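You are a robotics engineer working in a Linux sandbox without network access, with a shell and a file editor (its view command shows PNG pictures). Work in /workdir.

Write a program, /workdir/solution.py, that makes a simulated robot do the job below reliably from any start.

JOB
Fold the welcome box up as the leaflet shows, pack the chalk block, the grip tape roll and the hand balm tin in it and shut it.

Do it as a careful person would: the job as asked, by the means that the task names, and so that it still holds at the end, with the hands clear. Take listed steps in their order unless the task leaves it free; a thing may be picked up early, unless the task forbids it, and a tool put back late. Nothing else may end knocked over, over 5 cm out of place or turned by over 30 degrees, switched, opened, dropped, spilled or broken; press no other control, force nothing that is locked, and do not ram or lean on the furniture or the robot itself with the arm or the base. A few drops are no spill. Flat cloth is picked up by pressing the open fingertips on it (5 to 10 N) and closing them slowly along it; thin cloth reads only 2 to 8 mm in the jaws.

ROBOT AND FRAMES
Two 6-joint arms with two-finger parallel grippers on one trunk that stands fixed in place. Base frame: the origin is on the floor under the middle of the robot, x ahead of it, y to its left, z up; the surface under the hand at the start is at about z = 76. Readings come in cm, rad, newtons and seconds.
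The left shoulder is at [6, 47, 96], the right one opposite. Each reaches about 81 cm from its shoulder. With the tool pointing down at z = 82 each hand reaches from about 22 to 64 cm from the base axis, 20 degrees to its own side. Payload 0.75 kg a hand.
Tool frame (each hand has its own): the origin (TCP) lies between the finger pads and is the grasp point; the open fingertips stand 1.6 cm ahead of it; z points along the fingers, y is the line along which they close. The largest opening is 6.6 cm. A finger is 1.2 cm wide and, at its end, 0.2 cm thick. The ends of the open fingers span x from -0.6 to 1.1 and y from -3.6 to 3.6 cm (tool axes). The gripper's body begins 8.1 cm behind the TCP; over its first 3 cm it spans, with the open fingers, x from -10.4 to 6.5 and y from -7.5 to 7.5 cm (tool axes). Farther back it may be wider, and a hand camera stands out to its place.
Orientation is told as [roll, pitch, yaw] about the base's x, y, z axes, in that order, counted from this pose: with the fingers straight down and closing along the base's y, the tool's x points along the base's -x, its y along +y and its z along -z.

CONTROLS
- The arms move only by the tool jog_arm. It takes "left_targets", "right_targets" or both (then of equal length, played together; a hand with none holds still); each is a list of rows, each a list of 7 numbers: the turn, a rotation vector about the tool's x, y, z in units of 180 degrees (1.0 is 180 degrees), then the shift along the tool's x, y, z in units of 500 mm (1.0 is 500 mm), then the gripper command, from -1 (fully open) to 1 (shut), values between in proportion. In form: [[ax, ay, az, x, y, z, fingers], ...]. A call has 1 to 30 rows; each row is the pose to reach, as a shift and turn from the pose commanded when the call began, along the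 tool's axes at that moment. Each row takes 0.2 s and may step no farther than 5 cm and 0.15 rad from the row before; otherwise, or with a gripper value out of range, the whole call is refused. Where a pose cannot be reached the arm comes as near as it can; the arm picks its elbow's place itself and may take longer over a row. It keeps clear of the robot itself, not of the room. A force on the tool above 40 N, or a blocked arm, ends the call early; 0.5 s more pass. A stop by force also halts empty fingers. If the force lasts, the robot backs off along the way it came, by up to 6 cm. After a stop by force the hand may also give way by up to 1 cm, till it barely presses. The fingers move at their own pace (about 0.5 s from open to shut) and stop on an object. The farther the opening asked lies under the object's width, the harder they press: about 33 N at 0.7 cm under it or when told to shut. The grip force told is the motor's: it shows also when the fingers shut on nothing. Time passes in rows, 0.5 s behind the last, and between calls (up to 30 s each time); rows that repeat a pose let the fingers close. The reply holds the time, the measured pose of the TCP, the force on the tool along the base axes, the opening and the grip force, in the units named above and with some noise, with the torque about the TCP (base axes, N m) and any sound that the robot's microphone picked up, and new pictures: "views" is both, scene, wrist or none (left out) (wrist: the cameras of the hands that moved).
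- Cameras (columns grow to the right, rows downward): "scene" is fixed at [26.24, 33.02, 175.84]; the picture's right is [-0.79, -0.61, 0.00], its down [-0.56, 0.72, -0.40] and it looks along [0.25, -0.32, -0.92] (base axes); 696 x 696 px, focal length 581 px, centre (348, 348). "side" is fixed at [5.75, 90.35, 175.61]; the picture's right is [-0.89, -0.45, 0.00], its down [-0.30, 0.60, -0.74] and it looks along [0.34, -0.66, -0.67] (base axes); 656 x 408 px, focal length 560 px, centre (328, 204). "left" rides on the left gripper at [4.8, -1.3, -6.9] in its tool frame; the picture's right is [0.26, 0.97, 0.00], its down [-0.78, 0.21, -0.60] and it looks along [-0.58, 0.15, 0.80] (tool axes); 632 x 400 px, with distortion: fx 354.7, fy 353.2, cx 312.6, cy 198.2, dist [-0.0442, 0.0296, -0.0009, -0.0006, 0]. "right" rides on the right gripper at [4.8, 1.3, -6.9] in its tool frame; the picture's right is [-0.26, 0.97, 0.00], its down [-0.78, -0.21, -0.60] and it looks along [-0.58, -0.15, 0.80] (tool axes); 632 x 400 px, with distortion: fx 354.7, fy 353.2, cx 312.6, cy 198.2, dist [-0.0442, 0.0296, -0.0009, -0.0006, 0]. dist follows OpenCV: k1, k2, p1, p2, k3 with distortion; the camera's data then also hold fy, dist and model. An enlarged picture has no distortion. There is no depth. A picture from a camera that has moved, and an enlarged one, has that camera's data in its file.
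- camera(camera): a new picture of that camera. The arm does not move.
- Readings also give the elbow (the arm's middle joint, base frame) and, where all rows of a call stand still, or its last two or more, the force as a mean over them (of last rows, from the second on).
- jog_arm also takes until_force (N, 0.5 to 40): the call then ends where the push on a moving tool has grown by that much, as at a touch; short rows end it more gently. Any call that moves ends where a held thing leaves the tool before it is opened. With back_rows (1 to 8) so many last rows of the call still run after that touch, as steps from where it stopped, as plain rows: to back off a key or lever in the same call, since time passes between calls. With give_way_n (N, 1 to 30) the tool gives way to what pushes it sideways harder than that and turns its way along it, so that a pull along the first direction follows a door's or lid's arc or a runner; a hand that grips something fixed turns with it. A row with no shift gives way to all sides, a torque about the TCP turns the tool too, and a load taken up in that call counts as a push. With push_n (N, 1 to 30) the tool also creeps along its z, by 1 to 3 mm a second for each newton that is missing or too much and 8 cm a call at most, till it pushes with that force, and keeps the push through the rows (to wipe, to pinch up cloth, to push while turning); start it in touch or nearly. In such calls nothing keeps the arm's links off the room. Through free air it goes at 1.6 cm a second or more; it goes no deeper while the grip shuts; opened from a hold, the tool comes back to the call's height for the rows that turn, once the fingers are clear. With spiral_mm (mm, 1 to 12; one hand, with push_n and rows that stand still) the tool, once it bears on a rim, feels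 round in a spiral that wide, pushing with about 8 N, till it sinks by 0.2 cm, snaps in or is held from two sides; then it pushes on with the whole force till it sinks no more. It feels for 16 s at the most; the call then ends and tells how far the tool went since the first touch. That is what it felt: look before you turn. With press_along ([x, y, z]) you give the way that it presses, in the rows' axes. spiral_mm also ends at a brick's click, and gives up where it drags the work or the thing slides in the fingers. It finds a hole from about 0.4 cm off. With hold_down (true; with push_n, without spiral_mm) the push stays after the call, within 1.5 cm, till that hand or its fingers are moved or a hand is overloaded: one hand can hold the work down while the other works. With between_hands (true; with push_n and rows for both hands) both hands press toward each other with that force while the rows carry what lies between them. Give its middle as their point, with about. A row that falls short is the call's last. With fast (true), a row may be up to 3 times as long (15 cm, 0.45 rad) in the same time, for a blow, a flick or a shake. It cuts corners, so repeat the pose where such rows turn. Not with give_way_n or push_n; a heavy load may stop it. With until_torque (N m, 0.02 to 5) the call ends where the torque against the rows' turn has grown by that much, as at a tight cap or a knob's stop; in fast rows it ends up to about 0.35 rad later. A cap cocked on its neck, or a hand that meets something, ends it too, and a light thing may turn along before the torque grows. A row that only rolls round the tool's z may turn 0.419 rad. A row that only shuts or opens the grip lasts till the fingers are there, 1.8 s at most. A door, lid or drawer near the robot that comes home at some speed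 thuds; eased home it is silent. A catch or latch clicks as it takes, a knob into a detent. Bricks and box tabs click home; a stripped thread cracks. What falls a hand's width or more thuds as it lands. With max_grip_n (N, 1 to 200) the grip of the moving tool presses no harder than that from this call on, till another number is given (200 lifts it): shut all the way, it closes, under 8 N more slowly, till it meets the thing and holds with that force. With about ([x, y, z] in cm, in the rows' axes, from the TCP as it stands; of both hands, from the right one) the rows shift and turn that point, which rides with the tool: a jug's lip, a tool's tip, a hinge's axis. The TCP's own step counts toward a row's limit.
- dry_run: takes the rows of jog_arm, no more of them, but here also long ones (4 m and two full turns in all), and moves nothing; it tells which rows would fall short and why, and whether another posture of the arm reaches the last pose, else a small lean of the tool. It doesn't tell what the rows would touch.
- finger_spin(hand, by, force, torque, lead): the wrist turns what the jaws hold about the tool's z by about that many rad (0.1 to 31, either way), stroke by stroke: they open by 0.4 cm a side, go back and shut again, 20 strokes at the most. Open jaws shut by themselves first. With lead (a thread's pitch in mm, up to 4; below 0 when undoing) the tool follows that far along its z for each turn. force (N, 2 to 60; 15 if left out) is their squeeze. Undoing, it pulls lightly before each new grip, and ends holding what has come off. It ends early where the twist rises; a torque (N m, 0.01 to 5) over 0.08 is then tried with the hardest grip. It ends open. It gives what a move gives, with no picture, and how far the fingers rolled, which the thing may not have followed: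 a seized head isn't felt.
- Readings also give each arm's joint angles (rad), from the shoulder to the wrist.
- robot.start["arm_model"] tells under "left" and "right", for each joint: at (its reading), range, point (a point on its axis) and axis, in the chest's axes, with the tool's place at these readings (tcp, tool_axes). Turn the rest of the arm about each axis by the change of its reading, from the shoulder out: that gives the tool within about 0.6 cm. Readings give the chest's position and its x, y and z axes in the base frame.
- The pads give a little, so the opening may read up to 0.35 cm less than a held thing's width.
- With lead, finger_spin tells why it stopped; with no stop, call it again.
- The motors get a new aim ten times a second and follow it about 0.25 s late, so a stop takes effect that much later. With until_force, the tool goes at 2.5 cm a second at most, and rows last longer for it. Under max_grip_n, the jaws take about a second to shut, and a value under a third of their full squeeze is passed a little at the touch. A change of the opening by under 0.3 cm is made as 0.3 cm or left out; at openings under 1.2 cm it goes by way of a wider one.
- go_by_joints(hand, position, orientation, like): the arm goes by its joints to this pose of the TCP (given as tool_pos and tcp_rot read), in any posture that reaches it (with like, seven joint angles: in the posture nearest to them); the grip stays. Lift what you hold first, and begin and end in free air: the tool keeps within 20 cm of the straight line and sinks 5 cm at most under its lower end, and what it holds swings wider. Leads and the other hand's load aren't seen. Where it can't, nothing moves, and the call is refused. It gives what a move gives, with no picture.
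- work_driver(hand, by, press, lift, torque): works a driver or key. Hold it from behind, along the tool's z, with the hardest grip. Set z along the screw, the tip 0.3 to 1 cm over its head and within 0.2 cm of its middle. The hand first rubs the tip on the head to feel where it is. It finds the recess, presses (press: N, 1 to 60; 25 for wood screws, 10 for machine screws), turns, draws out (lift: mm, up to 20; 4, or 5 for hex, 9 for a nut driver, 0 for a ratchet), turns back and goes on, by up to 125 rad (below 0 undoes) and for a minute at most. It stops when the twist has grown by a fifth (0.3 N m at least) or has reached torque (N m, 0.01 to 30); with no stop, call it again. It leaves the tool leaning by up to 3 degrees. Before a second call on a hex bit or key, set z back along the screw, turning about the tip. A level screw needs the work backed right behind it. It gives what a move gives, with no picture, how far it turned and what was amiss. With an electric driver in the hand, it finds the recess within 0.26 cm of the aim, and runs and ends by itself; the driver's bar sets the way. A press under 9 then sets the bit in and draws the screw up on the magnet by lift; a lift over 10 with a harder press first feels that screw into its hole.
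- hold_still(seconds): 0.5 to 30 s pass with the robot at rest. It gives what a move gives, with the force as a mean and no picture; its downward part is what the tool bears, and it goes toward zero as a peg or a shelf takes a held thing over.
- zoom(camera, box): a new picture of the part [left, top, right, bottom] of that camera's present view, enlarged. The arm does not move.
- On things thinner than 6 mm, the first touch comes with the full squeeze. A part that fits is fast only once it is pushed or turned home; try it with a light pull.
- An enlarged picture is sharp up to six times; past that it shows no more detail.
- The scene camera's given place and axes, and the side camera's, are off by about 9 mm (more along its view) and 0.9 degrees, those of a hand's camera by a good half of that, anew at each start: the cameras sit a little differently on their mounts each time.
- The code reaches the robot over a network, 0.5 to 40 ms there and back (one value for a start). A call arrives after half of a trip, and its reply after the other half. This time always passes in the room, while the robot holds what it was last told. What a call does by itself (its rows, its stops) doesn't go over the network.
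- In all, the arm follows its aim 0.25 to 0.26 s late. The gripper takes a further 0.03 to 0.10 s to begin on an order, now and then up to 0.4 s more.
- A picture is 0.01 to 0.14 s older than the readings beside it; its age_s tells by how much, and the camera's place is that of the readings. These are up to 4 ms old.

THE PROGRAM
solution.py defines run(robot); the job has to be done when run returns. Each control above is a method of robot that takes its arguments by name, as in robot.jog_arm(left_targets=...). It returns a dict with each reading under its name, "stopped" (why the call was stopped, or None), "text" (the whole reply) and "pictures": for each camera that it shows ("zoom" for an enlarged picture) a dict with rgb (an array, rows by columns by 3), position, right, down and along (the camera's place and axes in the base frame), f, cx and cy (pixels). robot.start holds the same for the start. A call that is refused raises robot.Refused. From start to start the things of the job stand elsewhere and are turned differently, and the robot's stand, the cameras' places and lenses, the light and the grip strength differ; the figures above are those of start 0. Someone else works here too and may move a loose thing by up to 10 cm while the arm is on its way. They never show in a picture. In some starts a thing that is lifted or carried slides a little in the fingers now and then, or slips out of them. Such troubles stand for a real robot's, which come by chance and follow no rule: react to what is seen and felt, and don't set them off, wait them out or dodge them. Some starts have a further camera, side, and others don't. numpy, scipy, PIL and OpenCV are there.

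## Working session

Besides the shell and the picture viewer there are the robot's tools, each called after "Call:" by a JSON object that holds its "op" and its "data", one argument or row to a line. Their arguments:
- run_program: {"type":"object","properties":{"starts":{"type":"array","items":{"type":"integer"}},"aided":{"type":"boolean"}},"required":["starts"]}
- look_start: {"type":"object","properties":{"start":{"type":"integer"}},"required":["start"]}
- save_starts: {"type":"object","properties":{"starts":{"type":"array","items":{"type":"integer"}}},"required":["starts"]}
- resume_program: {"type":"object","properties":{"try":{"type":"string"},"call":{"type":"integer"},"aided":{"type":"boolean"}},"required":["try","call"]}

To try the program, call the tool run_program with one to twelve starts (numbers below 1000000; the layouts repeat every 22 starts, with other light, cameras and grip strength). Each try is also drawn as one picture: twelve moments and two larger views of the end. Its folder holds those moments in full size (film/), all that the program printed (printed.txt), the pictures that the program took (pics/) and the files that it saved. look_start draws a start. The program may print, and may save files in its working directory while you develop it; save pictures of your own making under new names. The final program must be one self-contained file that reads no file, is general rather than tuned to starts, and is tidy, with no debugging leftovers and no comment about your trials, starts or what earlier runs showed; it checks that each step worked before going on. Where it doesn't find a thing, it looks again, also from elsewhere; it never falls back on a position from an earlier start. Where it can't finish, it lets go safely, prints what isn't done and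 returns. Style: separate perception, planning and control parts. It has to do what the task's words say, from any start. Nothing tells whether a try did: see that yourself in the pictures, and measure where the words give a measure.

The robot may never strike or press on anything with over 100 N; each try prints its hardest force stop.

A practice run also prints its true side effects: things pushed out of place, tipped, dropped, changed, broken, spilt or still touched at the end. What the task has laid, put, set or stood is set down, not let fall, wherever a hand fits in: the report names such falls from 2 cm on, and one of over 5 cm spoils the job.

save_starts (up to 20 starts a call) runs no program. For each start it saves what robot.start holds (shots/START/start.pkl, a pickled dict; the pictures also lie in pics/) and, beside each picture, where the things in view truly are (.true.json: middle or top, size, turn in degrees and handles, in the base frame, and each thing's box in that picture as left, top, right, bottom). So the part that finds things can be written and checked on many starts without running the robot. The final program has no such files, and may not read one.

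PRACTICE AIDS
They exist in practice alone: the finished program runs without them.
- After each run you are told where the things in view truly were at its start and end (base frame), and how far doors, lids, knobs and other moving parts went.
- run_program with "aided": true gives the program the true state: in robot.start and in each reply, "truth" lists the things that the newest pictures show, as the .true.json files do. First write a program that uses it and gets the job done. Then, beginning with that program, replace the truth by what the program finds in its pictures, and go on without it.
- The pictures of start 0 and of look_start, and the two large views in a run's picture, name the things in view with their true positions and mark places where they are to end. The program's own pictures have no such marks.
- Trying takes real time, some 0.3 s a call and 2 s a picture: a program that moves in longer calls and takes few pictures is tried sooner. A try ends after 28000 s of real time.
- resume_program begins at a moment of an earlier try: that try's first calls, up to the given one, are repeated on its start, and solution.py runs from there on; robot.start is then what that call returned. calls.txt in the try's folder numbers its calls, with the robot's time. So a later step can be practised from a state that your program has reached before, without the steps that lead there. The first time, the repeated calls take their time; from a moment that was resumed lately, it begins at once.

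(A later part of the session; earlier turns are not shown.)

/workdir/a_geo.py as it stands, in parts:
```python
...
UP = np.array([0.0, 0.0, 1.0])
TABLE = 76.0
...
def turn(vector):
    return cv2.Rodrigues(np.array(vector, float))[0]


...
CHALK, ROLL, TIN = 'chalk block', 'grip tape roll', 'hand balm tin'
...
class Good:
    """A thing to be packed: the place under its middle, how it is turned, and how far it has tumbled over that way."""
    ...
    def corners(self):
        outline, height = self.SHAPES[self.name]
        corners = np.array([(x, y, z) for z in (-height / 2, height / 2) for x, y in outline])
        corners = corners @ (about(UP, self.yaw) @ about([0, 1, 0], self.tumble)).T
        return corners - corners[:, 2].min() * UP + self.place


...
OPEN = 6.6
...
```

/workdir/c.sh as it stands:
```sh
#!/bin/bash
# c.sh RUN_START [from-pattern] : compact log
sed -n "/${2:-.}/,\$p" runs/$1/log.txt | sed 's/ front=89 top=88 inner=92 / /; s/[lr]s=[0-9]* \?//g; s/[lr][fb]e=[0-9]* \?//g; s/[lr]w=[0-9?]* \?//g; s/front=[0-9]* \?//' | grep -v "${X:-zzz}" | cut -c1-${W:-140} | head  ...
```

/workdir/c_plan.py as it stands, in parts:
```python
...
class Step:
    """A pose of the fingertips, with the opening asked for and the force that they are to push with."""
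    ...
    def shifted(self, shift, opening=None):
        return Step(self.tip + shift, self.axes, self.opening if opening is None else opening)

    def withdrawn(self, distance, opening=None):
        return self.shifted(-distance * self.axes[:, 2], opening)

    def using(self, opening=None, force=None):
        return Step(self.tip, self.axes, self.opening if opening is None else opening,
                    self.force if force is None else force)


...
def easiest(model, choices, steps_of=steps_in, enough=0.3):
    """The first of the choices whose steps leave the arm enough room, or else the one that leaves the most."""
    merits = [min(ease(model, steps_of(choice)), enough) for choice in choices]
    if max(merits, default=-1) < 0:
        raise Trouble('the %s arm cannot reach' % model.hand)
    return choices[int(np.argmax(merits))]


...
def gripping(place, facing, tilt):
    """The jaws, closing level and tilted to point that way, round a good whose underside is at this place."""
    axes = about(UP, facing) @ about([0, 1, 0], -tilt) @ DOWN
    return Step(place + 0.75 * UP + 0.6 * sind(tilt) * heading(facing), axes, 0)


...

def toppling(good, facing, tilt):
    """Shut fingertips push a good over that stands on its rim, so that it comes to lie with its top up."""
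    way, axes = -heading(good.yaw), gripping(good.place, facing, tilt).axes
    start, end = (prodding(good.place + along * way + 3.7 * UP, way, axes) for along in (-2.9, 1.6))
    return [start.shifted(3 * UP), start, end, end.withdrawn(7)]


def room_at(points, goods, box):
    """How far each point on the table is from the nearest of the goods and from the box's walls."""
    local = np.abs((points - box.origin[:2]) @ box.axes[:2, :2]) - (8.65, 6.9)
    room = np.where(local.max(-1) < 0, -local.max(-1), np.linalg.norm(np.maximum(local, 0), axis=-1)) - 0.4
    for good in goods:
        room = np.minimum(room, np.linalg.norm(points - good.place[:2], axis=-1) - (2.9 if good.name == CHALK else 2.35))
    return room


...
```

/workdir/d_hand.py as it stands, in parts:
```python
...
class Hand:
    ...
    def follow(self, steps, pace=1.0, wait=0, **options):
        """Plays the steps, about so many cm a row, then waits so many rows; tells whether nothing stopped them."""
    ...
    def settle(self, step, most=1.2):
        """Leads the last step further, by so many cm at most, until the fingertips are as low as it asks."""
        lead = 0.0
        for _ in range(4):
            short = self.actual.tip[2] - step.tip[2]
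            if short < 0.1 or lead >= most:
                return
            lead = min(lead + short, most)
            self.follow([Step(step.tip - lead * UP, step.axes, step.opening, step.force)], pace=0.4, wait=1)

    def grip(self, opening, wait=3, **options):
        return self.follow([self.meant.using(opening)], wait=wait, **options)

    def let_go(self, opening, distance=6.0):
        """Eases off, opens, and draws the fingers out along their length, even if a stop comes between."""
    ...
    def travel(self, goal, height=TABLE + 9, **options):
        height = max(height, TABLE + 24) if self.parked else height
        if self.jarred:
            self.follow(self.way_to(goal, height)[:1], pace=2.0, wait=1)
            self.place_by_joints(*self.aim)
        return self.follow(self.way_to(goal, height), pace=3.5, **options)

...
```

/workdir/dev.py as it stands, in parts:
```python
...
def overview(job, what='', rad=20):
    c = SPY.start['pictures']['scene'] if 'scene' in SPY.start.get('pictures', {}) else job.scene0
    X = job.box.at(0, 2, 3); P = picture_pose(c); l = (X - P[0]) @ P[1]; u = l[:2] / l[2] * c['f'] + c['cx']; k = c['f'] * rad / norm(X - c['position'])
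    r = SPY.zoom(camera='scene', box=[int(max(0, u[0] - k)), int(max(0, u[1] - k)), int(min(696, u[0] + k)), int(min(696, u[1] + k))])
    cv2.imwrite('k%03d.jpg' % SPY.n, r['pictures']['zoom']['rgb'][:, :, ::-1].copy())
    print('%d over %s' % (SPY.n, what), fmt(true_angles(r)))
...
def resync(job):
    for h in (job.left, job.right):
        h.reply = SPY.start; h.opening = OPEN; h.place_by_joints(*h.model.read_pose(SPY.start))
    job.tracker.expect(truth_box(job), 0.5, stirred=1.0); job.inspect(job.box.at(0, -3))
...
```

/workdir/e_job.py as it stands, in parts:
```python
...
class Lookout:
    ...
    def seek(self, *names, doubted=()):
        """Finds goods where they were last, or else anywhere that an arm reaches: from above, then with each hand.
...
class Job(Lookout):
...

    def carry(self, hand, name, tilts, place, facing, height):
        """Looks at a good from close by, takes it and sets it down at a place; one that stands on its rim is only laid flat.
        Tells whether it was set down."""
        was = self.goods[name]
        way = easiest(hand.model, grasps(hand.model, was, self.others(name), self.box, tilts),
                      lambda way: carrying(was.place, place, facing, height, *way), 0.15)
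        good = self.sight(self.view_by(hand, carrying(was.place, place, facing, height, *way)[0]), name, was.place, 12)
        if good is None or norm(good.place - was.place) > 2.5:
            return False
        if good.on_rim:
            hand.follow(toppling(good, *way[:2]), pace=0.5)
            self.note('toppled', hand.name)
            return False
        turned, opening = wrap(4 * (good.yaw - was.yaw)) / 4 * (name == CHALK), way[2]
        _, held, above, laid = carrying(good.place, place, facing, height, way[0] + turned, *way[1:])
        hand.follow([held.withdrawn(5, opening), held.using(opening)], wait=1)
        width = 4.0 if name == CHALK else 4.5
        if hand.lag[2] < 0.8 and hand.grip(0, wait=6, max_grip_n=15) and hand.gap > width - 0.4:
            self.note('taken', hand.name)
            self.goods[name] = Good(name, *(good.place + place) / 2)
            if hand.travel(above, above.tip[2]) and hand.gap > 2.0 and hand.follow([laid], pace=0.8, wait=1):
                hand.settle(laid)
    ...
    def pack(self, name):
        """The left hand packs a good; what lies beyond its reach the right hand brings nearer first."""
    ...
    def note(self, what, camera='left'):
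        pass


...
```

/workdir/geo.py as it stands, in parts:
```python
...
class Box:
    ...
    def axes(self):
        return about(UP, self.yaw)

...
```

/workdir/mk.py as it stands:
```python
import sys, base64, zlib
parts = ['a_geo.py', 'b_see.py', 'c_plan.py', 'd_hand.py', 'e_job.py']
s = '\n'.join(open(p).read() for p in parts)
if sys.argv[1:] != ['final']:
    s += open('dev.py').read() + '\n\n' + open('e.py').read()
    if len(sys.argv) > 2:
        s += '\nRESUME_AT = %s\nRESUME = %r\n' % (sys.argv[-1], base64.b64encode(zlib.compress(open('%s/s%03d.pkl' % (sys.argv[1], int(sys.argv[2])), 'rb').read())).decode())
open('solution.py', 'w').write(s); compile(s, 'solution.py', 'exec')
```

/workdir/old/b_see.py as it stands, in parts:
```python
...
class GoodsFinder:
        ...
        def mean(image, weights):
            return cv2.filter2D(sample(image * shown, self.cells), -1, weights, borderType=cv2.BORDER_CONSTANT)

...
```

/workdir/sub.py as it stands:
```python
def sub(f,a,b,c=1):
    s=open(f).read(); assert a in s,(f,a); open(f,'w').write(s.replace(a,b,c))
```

```bash
cd /workdir; X=" lag " N=30 W=150 ./c.sh 081_start50
```

```text
resume off [ 0.58 -0.51  0.  ] 0 {}
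601 t1456 see left ok [137 146] [41.2 20.4 -9.9] top=86 inner=93 back=47 lid=21 flap=49 | true [41.0, 19.9] -10.0  flap=48 top=86 lid=22 inner=93 fron
604 sight scene hand  [38.83  4.41 76.45] 0 T180 box [  0.4  -16.19] | true [38.6, 3.7, 77.2] -100.0 180
607 sight left hand  [38.65  4.34 76.45] 0 T180 box [  0.24 -16.29] | true [38.6, 3.7, 77.2] -100.0 180
610 note taken [41.0, 19.9, 76.1] -10.0 0 top=86 inner=93 back=47 lid=22
  >> 616 stopped in row 2 (left hand): the force on the tool passed its limit at 40 N (the readings are from after the stop); the commanded pose is no
617 note laid [41.0, 19.9, 76.1] -10.0 0 inner=93 top=86 back=47 lid=22 
624 t1495 see left ok [202 207] [41.2 20.4 -9.9] top=86 inner=93 back=47 lid=21 flap=49 | true [41.0, 19.9] -10.0  flap=48 lid=22 top=86 inner=93 fron
625 sight left hand  [36.86 20.03 76.3 ] 0 T180 box [-4.26 -1.12] | true [36.6, 19.6, 77.5] -57.0 180
626 over  flap=48 lid=22 top=86 inner=93 back=47
```

```bash
cd /workdir && N=22 W=150 ./c.sh 081_start50 "^607"
```

```text
607 sight left hand  [38.65  4.34 76.45] 0 T180 box [  0.24 -16.29] | true [38.6, 3.7, 77.2] -100.0 180
   608 l lag [-0.01 -0.05 -0.01] F [-8.8, 11.8, 3.4] w 6.55 gf 0.0
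   609 l lag [ 0.12 -0.21  0.06] F [-7.9, 9.6, 2.6] w 4.36 gf 14.2
610 note taken [41.0, 19.9, 76.1] -10.0 0 top=86 inner=93 back=47 lid=22
   612 l lag [0.09 0.17 0.39] F [-6.3, 6.2, 17.6] w 4.36 gf 14.8
   613 l lag [0.11 0.17 0.74] F [-7.7, 8.0, 24.4] w 4.36 gf 14.6
   614 l lag [0.23 0.09 1.07] F [-6.8, 7.3, 31.1] w 4.36 gf 14.3
   615 l lag [0.32 0.02 1.36] F [-8.0, 7.5, 37.2] w 4.36 gf 15.0
  >> 616 stopped in row 2 (left hand): the force on the tool passed its limit at 40 N (the readings are from after the stop); the commanded pose is no
   616 l lag [0. 0. 0.] F [-4.4, 4.0, 3.0] w 4.36 gf 14.2
617 note laid [41.0, 19.9, 76.1] -10.0 0 inner=93 top=86 back=47 lid=22 
   618 l lag [ 0.01 -0.05  0.08] F [4.1, -4.0, 0.6] w 5.36 gf 0.0
   619 l lag [ 0.36 -0.42  0.8 ] F [2.6, -2.5, -6.2] w 5.36 gf 0.2
   620 l lag [ 0.24 -0.27  0.75] F [0.7, 0.6, -8.0] w 5.36 gf 0.0
   621 l lag [-0.01 -0.12  0.8 ] F [0.2, -0.2, -7.0] w 5.36 gf 0.1
624 t1495 see left ok [202 207] [41.2 20.4 -9.9] top=86 inner=93 back=47 lid=21 flap=49 | true [41.0, 19.9] -10.0  flap=48 lid=22 top=86 inner=93 fron
625 sight left hand  [36.86 20.03 76.3 ] 0 T180 box [-4.26 -1.12] | true [36.6, 19.6, 77.5] -57.0 180
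626 over  flap=48 lid=22 top=86 inner=93 back=47
```

```bash
cd /workdir && for k in settled pressed laid; do echo $k; grep -h -B1 "note $k" runs/07[45]_*/log.txt | grep " lag " | sed 's/.* \([lr]\) lag.*F \[.*, \(.*\)\] w.*/\1\2/' | sort -k1.1,1.1 -k1.2n | tr '\n' ' '; echo; done
```

```text
settled
r4.5 r5.1 r5.9 r6.2 r6.3 r6.4 r6.5 r7.0 r7.7 r8.0 r8.2 r8.3 r8.5 r8.6 r8.6 r8.7 r9.4 r9.4 
pressed
r0.0 r4.9 r5.7 r6.0 r6.2 r6.4 r6.7 r6.9 r6.9 r7.0 r7.0 r7.0 r7.1 r7.1 r7.6 r7.7 r7.8 r7.8 r7.9 r8.4 r8.4 
laid
l7.1 l7.4 l7.7 l8.2 l8.9 l9.2 l9.4 l9.4 l9.4 l9.6 l9.7 l9.7 l9.8 l10.4 l10.4 l10.4 l10.5 l10.5 l10.5 l10.6 l10.8 l10.9 l10.9 l10.9 l11.0 l11.1 l11.2 l11.4 l11.4 l11.5 l11.6 l11.7 l11.8 l11.8 l11.9 l12.0 l12.0 l12.1 l12.1 l12.2 l12.3 l12.3 l12.3 l12.3 l12.4 l12.7 l12.7 l13.6 l13.7 l13.8 l13.9 l14.0 l14.0 l14.1 l14.1 l14.9 l15.8 l16.3 l16.6 l17.0 l17.8 l24.4 r7.1 r8.4 r8.8 r9.2 r9.2 r9.8 r9.8 r9.9 r10.1 r10.2 r10.2 r10.4 r10.5 r10.7 r10.8 r10.9 r10.9 r11.0 r11.1 r11.3 r11.4 r11.4 r11.5 r11.6 r11.8 r11.8 r11.8 r12.0 r12.0 r12.2 r12.4 r12.5 r12.8 r13.2 r13.4 r13.4 r14.2 r15.7 r19.0 
```

```bash
cd /workdir && python3 - <<'E'
from sub import sub
sub('d_hand.py','''        """Leads the last step further, by so many cm at most, until the fingertips are as low as it asks."""
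''','''        """Leads the last step further, by so many cm at most, until the fingertips are as low as it asks or bear on something."""
''')
sub('d_hand.py','''            if short < 0.1 or lead >= most:
''','''            if short < 0.1 or lead >= most or self.reply[self.name + '_wrist_force'][2] > 17:
''')
E
cat > e.py <<'E'
LAX = True
def trial(job):
    resync(job)
    job.fallen.add(TIN); job.goods[TIN] = Good(TIN, 34.5, 10, 76.0)
    job.seek(TIN); hand = job.left; g = job.goods[TIN]; g.place[2] = TABLE
    c = g.place + 1.2 * UP
    def plan(f):
        a = gripping(g.place, f, 45); R = gripping(g.place, f, -45).axes @ a.axes.T
        b = Step(c + 1.2 * UP + R @ (a.tip - c), R @ a.axes, 0)
        return [a.withdrawn(6, OPEN), a.using(OPEN), a.shifted(4 * UP), b.shifted(3 * UP), b]
    p = easiest(hand.model, [plan(f) for f in range(-180, 180, 15)])
    hand.travel(p[0], 90); hand.follow(p[1:2], wait=1); hand.grip(0, wait=6, max_grip_n=15); hand.follow(p[2:], wait=2); hand.grip(OPEN); hand.let_go(OPEN, 7)
    overview(job)
    job.seek(TIN); job.pack(TIN); overview(job)
E
python3 mk.py runs/075_start50 563 593
```

```text
(no output)
```

Call:
{"op": "resume_program", "data": {
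  "try": "075_start50",
  "call": 593,
  "aided": true
}}

```text
start 50: the program ran to its end; ended at 1692 s after 106 calls; force stops 0; side effects: none; picture: runs/082_start50/film.png
truly, at the start (base frame, cm): welcome box middle [41.5, 14.4, 76.1], turned -57.0 degrees; chalk block middle [28.1, -11.1, 78.3], turned -10.0 degrees; welcome box inside top [41.6, 14.5, 76.3], turned -57.0 degrees; grip tape roll middle [36.8, -13.3, 78.1], turned -14.0 degrees; hand balm tin middle [45.5, -15.5, 78.1], turned -14.0 degrees; welcome box front wall middle [33.6, 9.3, 76.1], turned to -0.0 degrees (shut 90.0, open 0.0); welcome box wall top middle [31.5, 8.0, 76.1], turned to 0.0 degrees (shut 90.0, open 0.0); welcome box inner wall middle [29.5, 6.6, 76.1], turned to 0.0 degrees (shut 90.0, open 0.0); welcome box left front ear middle [27.6, 18.3, 76.1], turned to -0.0 degrees (shut 90.0, open 0.0); welcome box left side middle [35.6, 23.5, 76.1], turned to -0.0 degrees (shut 90.0, open 0.0); welcome box right front ear middle [39.3, 0.1, 76.1], turned to 0.0 degrees (shut 90.0, open 0.0); welcome box right side middle [47.3, 5.3, 76.1], turned to 0.0 degrees (shut 90.0, open 0.0); welcome box back wall middle [49.3, 19.4, 76.1], turned to -0.0 degrees (shut 90.0, open 0.0); welcome box left back ear middle [43.4, 28.4, 76.1], turned to 0.0 degrees (shut 90.0, open 0.0); welcome box right back ear middle [55.1, 10.3, 76.1], turned to 0.0 degrees (shut 90.0, open 0.0); goods board middle [36.8, -13.3, 76.4], turned -14.0 degrees
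truly, at the end (base frame, cm): welcome box middle [41.2, 18.7, 76.1], turned -17.0 degrees; chalk block middle [41.9, 21.8, 77.7], turned -16.0 degrees; welcome box inside top [41.3, 18.9, 76.3], turned -17.0 degrees; grip tape roll middle [45.0, 16.4, 77.5], turned 12.0 degrees; hand balm tin middle [36.1, 18.9, 77.5], turned 86.0 degrees; welcome box lid flap middle [45.5, 33.1, 92.9], turned to 47.5 degrees (shut 90.0, open 0.0); welcome box left lid wing middle [36.6, 32.2, 86.2], turned to 86.1 degrees (shut 90.0, open 0.0); welcome box lid middle [44.9, 31.1, 85.3], turned to 21.3 degrees (shut 90.0, open 0.0); welcome box wall top middle [39.3, 12.2, 80.5], turned to 87.9 degrees (shut 90.0, open 0.0); welcome box right lid wing middle [52.4, 27.5, 86.2], turned to 87.9 degrees (shut 90.0, open 0.0); welcome box left side middle [32.9, 21.2, 78.3], turned to 89.2 degrees (shut 90.0, open 0.0); welcome box left back ear middle [37.2, 27.2, 78.3], turned to 85.4 degrees (shut 90.0, open 0.0); welcome box left front ear middle [33.6, 13.9, 78.3], turned to 89.5 degrees (shut 90.0, open 0.0); welcome box inner wall middle [39.4, 12.5, 78.4], turned to 91.1 degrees (shut 90.0, open 0.0); welcome box front wall middle [39.2, 11.8, 78.3], turned to 89.3 degrees (shut 90.0, open 0.0); welcome box back wall middle [43.7, 27.1, 77.7], turned to 44.6 degrees (shut 90.0, open 0.0)
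truly, parts that move: welcome box front wall turns from 90 (shut) to 0 (open) degrees: -0 at the start, -0 to 89.3 on the way, 89.3 at the end; welcome box wall top turns from 90 (shut) to 0 (open) degrees: 0 at the start, 0 to 87.9 on the way, 87.9 at the end; welcome box inner wall turns from 90 (shut) to 0 (open) degrees: 0 at the start, 0 to 92.7 on the way, 91.1 at the end; welcome box left front ear turns from 90 (shut) to 0 (open) degrees: -0 at the start, -0 to 89.5 on the way, 89.5 at the end; welcome box left side turns from 90 (shut) to 0 (open) degrees: -0 at the start, -0 to 89.3 on the way, 89.2 at the end; welcome box right front ear turns from 90 (shut) to 0 (open) degrees: 0 at the start, 0 to 0 on the way, 0 at the end; welcome box right side turns from 90 (shut) to 0 (open) degrees: 0 at the start, 0 to 89 on the way, 89 at the end; welcome box back wall turns from 90 (shut) to 0 (open) degrees: -0 at the start, -0 to 46.8 on the way, 44.6 at the end
```

```bash
cd /workdir; N=50 W=130 ./c.sh 082_start50
```

```text
resume off [ 0.58 -0.51  0.  ] 0 {}
601 t1456 see left ok [133 141] [41.2 20.4 -9.9] top=86 inner=93 back=47 lid=21 flap=49 | true [41.0, 19.9] -10.0  flap=48 top=86 
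604 sight scene hand  [38.94  4.35 76.  ] 0 T180 box [  0.5  -16.23] | true [38.6, 3.7, 77.2] -100.0 180
   607 l lag [ 0.68 -0.03  1.1 ] F [7.9, -1.7, 12.1] w 6.55 gf 0.0
   608 l lag [ 0.3  -0.09  0.72] F [-8.1, 6.9, 11.8] w 4.39 gf 13.1
   609 l lag [-0.19 -0.16  0.36] F [-8.9, 16.3, 7.9] w 4.39 gf 15.4
   610 l lag [-0.25 -0.06  0.01] F [-8.5, 16.6, 5.8] w 6.59 gf 0.1
   611 l lag [-0.1  -0.07 -0.15] F [9.5, -18.9, -7.2] w 6.59 gf 0.0
   612 l lag [-0.08  0.01 -0.  ] F [-8.3, 24.1, 1.3] w 6.59 gf 0.1
613 over  top=88 inner=91 back=45
616 sight scene hand  [39.76  4.22 76.  ] 42 T90 box [  1.34 -16.23] | true [39.5, 3.7, 78.3] -22.0 86
619 sight left hand  [39.76  4.   76.  ] 38 T90 box [  1.38 -16.44] | true [39.5, 3.7, 78.3] -22.0 86
   621 l lag [-0.09 -0.09  0.16] F [0.1, -0.8, -6.9] w 0.0 gf 8.0
622 note toppled [41.2, 18.7, 76.1] -17.0 0 top=88 inner=91 back=45 lid=21
625 sight scene hand  [37.83  2.71 76.  ] 50 T90 box [ -0.31 -18.04] | true [37.6, 2.2, 78.3] -21.0 86
628 sight left hand  [37.89  2.49 76.  ] 40 T90 box [ -0.21 -18.25] | true [37.6, 2.2, 78.3] -21.0 86
   630 l lag [-0.04 -0.11  0.17] F [1.9, -1.6, -6.7] w 0.0 gf 5.1
631 note toppled [41.2, 18.7, 76.1] -17.0 0 top=88 inner=91 back=45 
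634 sight scene hand  [35.47  1.02 76.  ] 48 T90 box [ -2.34 -20.11] | true [35.3, 0.5, 78.3] -23.0 86
637 sight left hand  [35.59  0.78 76.  ] 40 T90 box [ -2.18 -20.33] | true [35.3, 0.5, 78.3] -23.0 86
   639 l lag [-0.02 -0.26  0.52] F [8.7, -14.2, -1.1] w 0.0 gf 5.8
640 note toppled [41.2, 18.7, 76.1] -17.0 0 top=88 inner=91 back=45 
643 sight scene hand  [33.38 -0.75 76.  ] 43 T90 box [ -4.1  -22.21] | true [33.1, -1.2, 78.3] -26.0 86
646 sight left hand  [33.42 -0.89 76.  ] 36 T90 box [ -4.03 -22.34] | true [33.1, -1.2, 78.3] -26.0 86
   648 l lag [-0.02 -0.06  0.11] F [0.7, 0.9, -7.1] w 0.0 gf 6.7
649 note toppled [41.2, 18.7, 76.1] -17.0 0 top=88 inner=91 back=45 
652 sight scene hand  [31.1  -2.39 76.  ] 40 T90 box [ -6.07 -24.22] | true [30.8, -2.9, 78.3] -29.0 86
655 sight left hand  [30.97 -2.83 76.  ] 26 T90 box [ -6.11 -24.68] | true [30.8, -2.9, 78.3] -29.0 86
   657 l lag [-0.07 -0.06  0.14] F [0.6, -2.7, -6.2] w 0.0 gf 1.9
658 note toppled [41.2, 18.7, 76.1] -17.0 0 top=88 inner=91 back=45 
661 sight scene hand  [28.4  -3.88 76.  ] 36 T90 box [ -8.47 -26.15] | true [28.0, -4.2, 78.3] -32.0 86
664 sight left hand  [28.18 -4.01 76.  ] 24 T90 box [ -8.66 -26.32] | true [28.0, -4.2, 78.3] -32.0 86
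   666 l lag [-0.07 -0.13  0.2 ] F [1.7, -2.7, -6.7] w 0.0 gf 8.0
667 note toppled [41.2, 18.7, 76.1] -17.0 0 top=88 inner=91 back=45 
670 sight scene hand  [25.22 -4.15 76.  ] 0 T180 box [-11.55 -26.96] | true [24.5, -4.4, 77.7] 22.0 15
673 sight left hand  [25.08 -4.12 76.  ] 0 T180 box [-11.7  -26.95] | true [24.5, -4.4, 77.7] 22.0 15
   674 l lag [ 0.02 -0.07  0.03] F [-5.5, 12.7, 3.0] w 6.59 gf 0.0
   675 l lag [ 0.05 -0.2   0.07] F [-5.0, 13.6, 2.9] w 4.46 gf 14.7
676 note taken [41.2, 18.7, 76.1] -17.0 0 top=88 inner=91 back=45 
   678 l lag [-0.13  0.37 -0.23] F [-1.5, 3.1, 6.8] w 4.46 gf 14.5
679 note laid [41.2, 18.7, 76.1] -17.0 0 inner=91 top=88 back=45 lid=21 
   680 l lag [-0.18  0.37 -0.45] F [1.0, -1.1, 3.9] w 5.47 gf 0.0
   681 l lag [-0.12  0.11 -0.27] F [1.8, -3.1, 0.1] w 5.47 gf 0.1
   682 l lag [ 0.06 -0.11  0.06] F [0.1, 1.4, -7.8] w 5.47 gf 0.1
684 t1670 see left ok [229 241] [ 41.5  19.3 -16. ] top=86 inner=93 back=45 lid=21 flap=48 | true [41.2, 18.7] -17.0  flap=48 lid=
685 sight left hand  [35.99 20.41 76.3 ] 0 T180 box [-5.58 -0.43] | true [35.8, 19.9, 77.5] 86.0 
687 sight left hand  [36.02 20.36 76.3 ] 0 box [-5.54 -0.48] | true [35.8, 19.9, 77.5] 86.0 
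   688 l lag [ 0.12 -0.13 -0.02] F [-2.6, 3.2, 4.1] w 6.05 gf 0.1
   689 l lag [ 0.23 -0.13  0.01] F [-3.2, 2.9, 5.1] w 4.54 gf 14.0
690 note taken [41.2, 18.7, 76.1] -17.0 0 inner=91 top=88 back=45 lid=21 
```

```bash
cd /workdir && python3 - <<'E'
from sub import sub
import re
s=open('c_plan.py').read()
a=s.index('def toppling('); b=s.index('def room_at(')
s=s[:a]+'''def toppling(good, facing, start, end):
    """The jaws take a good that stands on its rim and turn it from one tilt to another, so that it comes to lie flat.
    Returns the steps to the good, and those of the turn."""
    def holding(tilt, lift):
        axes = gripping(good.place, facing, tilt).axes
        return Step(good.corners.mean(0) + lift * UP + 0.7 * axes[:, 2], axes, 0)

    around = holding(start, 0).using(OPEN)
    return [around.withdrawn(7), around], [holding(start, 0.7), holding(end, 0.7), holding(end, 0)]


'''+s[b:]
open('c_plan.py','w').write(s)
sub('e_job.py','''            hand.follow(toppling(good, *way[:2]), pace=0.5)
            self.note('toppled', hand.name)
            return False
''','''            self.topple(hand, good)
            return False
''')
sub('e_job.py','''    def carry(self, hand, name''','''    def topple(self, hand, good):
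        """Lays a good flat that stands on its rim, with its top up if the arm can do that."""
        ways = (0, -20, 42), (180, 42, -20), (180, -20, 42), (0, 42, -20)
        setting, turning = easiest(hand.model, [toppling(good, good.yaw + twist, *tilts) for twist, *tilts in ways], enough=0.1)
        hand.travel(setting[0], self.clear_height)
        if hand.follow(setting[1:], wait=1) and hand.grip(0, wait=6, max_grip_n=15):
            hand.follow(turning, wait=1)
        self.note('toppled', hand.name)
        hand.let_go(OPEN, 7)

    def carry(self, hand, name''')
E
sed -i 's/    overview(job)$/    overview(job); job.tracker.expect(job.box, 1.5); job.inspect(job.box.at(0, 1))/' e.py
python3 mk.py runs/075_start50 563 593
```

```text
(no output)
```

Call:
{"op": "resume_program", "data": {
  "try": "075_start50",
  "call": 593,
  "aided": true
}}

```text
start 50: the program ran to its end; ended at 1559 s after 54 calls; force stops 0; side effects: none; picture: runs/083_start50/film.png
truly, at the start (base frame, cm): welcome box middle [41.5, 14.4, 76.1], turned -57.0 degrees; chalk block middle [28.1, -11.1, 78.3], turned -10.0 degrees; welcome box inside top [41.6, 14.5, 76.3], turned -57.0 degrees; grip tape roll middle [36.8, -13.3, 78.1], turned -14.0 degrees; hand balm tin middle [45.5, -15.5, 78.1], turned -14.0 degrees; welcome box front wall middle [33.6, 9.3, 76.1], turned to -0.0 degrees (shut 90.0, open 0.0); welcome box wall top middle [31.5, 8.0, 76.1], turned to 0.0 degrees (shut 90.0, open 0.0); welcome box inner wall middle [29.5, 6.6, 76.1], turned to 0.0 degrees (shut 90.0, open 0.0); welcome box left front ear middle [27.6, 18.3, 76.1], turned to -0.0 degrees (shut 90.0, open 0.0); welcome box left side middle [35.6, 23.5, 76.1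], turned to -0.0 degrees (shut 90.0, open 0.0); welcome box right front ear middle [39.3, 0.1, 76.1], turned to 0.0 degrees (shut 90.0, open 0.0); welcome box right side middle [47.3, 5.3, 76.1], turned to 0.0 degrees (shut 90.0, open 0.0); welcome box back wall middle [49.3, 19.4, 76.1], turned to -0.0 degrees (shut 90.0, open 0.0); welcome box left back ear middle [43.4, 28.4, 76.1], turned to 0.0 degrees (shut 90.0, open 0.0); welcome box right back ear middle [55.1, 10.3, 76.1], turned to 0.0 degrees (shut 90.0, open 0.0); goods board middle [36.8, -13.3, 76.4], turned -14.0 degrees
truly, at the end (base frame, cm): welcome box middle [41.3, 18.6, 76.1], turned -16.0 degrees; chalk block middle [41.8, 21.6, 77.7], turned -16.0 degrees; welcome box inside top [41.3, 18.8, 76.3], turned -16.0 degrees; grip tape roll middle [45.0, 16.2, 77.5], turned 13.0 degrees; hand balm tin middle [36.1, 19.1, 77.5], turned 44.0 degrees; welcome box lid flap middle [46.0, 34.8, 91.9], turned to 47.5 degrees (shut 90.0, open 0.0); welcome box left lid wing middle [36.8, 33.1, 85.7], turned to 86.1 degrees (shut 90.0, open 0.0); welcome box lid middle [45.2, 32.0, 84.6], turned to 19.0 degrees (shut 90.0, open 0.0); welcome box wall top middle [39.4, 12.1, 80.5], turned to 88.6 degrees (shut 90.0, open 0.0); welcome box left side middle [32.9, 21.1, 78.3], turned to 89.2 degrees (shut 90.0, open 0.0); welcome box left back ear middle [37.2, 27.1, 78.3], turned to 84.8 degrees (shut 90.0, open 0.0); welcome box right lid wing middle [52.7, 28.5, 85.7], turned to 87.8 degrees (shut 90.0, open 0.0); welcome box left front ear middle [33.6, 13.7, 78.3], turned to 89.5 degrees (shut 90.0, open 0.0); welcome box inner wall middle [39.5, 12.4, 78.4], turned to 90.5 degrees (shut 90.0, open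 0.0); welcome box front wall middle [39.3, 11.7, 78.3], turned to 89.3 degrees (shut 90.0, open 0.0); welcome box back wall middle [43.7, 27.1, 77.5], turned to 39.8 degrees (shut 90.0, open 0.0)
truly, parts that move: welcome box front wall turns from 90 (shut) to 0 (open) degrees: -0 at the start, -0 to 89.3 on the way, 89.3 at the end; welcome box wall top turns from 90 (shut) to 0 (open) degrees: 0 at the start, 0 to 88.6 on the way, 88.6 at the end; welcome box inner wall turns from 90 (shut) to 0 (open) degrees: 0 at the start, 0 to 92.7 on the way, 90.5 at the end; welcome box left front ear turns from 90 (shut) to 0 (open) degrees: -0 at the start, -0 to 89.5 on the way, 89.5 at the end; welcome box left side turns from 90 (shut) to 0 (open) degrees: -0 at the start, -0 to 89.3 on the way, 89.2 at the end; welcome box right front ear turns from 90 (shut) to 0 (open) degrees: 0 at the start, 0 to 0 on the way, 0 at the end; welcome box right side turns from 90 (shut) to 0 (open) degrees: 0 at the start, 0 to 89 on the way, 89 at the end; welcome box back wall turns from 90 (shut) to 0 (open) degrees: -0 at the start, -0 to 46.8 on the way, 39.8 at the end
```

```bash
cd /workdir; N=30 W=130 ./c.sh 083_start50 "^613"
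```

```text
613 over  top=89 inner=90 back=40
615 t1492 see left ok [187 260] [ 41.5  19.2 -15.8] top=86 inner=93 back=46 lid=22 flap=49 | true [41.3, 18.6] -16.0  flap=48 lid=
618 sight scene hand  [39.24  4.57 76.  ] 45 T90 box [  1.82 -14.7 ] | true [39.1, 4.0, 78.3] -38.0 86
621 sight left hand  [39.4   4.28 76.  ] 40 T90 box [  2.05 -14.92] | true [39.1, 4.0, 78.3] -38.0 86
   623 l lag [-0.01 -0.01 -0.05] F [3.4, -2.6, 4.4] w 6.59 gf 0.1
   624 l lag [-0.19  0.   -0.21] F [-12.2, 11.2, 3.0] w 4.54 gf 14.5
   625 l lag [-0.08 -0.18 -0.11] F [-8.7, 19.5, 3.6] w 4.54 gf 14.5
626 note toppled [41.3, 18.6, 76.1] -16.0 0 top=89 inner=90 back=40 lid=19
   627 l lag [-0.11 -0.04 -0.02] F [9.4, -21.3, -6.2] w 6.59 gf 0.1
   628 l lag [-0.17 -0.04 -0.06] F [-8.7, 22.1, 1.3] w 6.59 gf 0.0
631 sight scene hand  [38.95  3.37 76.  ] 0 T180 box [  1.86 -15.93] | true [38.5, 3.0, 77.2] 7.0 
634 sight left hand  [38.87  3.43 76.  ] 0 box [  1.77 -15.89] | true [38.5, 3.0, 77.2] 7.0 
   635 l lag [-0.06 -0.19  0.  ] F [-9.0, 11.4, 3.3] w 6.59 gf 0.0
   636 l lag [ 0.12 -0.27  0.04] F [-7.9, 10.2, 1.6] w 4.54 gf 14.3
637 note taken [41.3, 18.6, 76.1] -16.0 0 top=89 inner=90 back=40 lid=19
   639 l lag [-0.14  0.29 -0.01] F [-2.4, 3.4, 10.3] w 4.54 gf 14.2
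640 note laid [41.3, 18.6, 76.1] -16.0 0 inner=90 top=89 back=40 lid=19 
   641 l lag [-0.27  0.39 -0.46] F [-2.8, 2.1, 4.6] w 5.54 gf 0.0
   642 l lag [-0.12  0.13 -0.28] F [2.4, -1.9, 1.5] w 5.54 gf 0.2
   643 l lag [ 0.02 -0.06  0.03] F [-0.9, -0.3, -7.8] w 5.54 gf 0.0
645 t1558 see left ok [165 196] [ 41.5  19.2 -15.9] top=86 inner=93 back=46 lid=22 flap=49 | true [41.3, 18.6] -16.0  flap=48 lid=
646 sight left hand  [36.31 19.66 76.3 ] 0 T180 box [-5.14 -0.97] | true [36.1, 19.1, 77.5] 44.0 
647 over  flap=48 lid=19 top=89 inner=90 back=40
```

```bash
cd /workdir && echo "def trial(job): whole(job); overview(job)" > e.py && python3 mk.py && mkdir -p old/v084 && cp a_geo.py b_see.py c_plan.py d_hand.py e_job.py old/v084/
```

```text
(no output)
```

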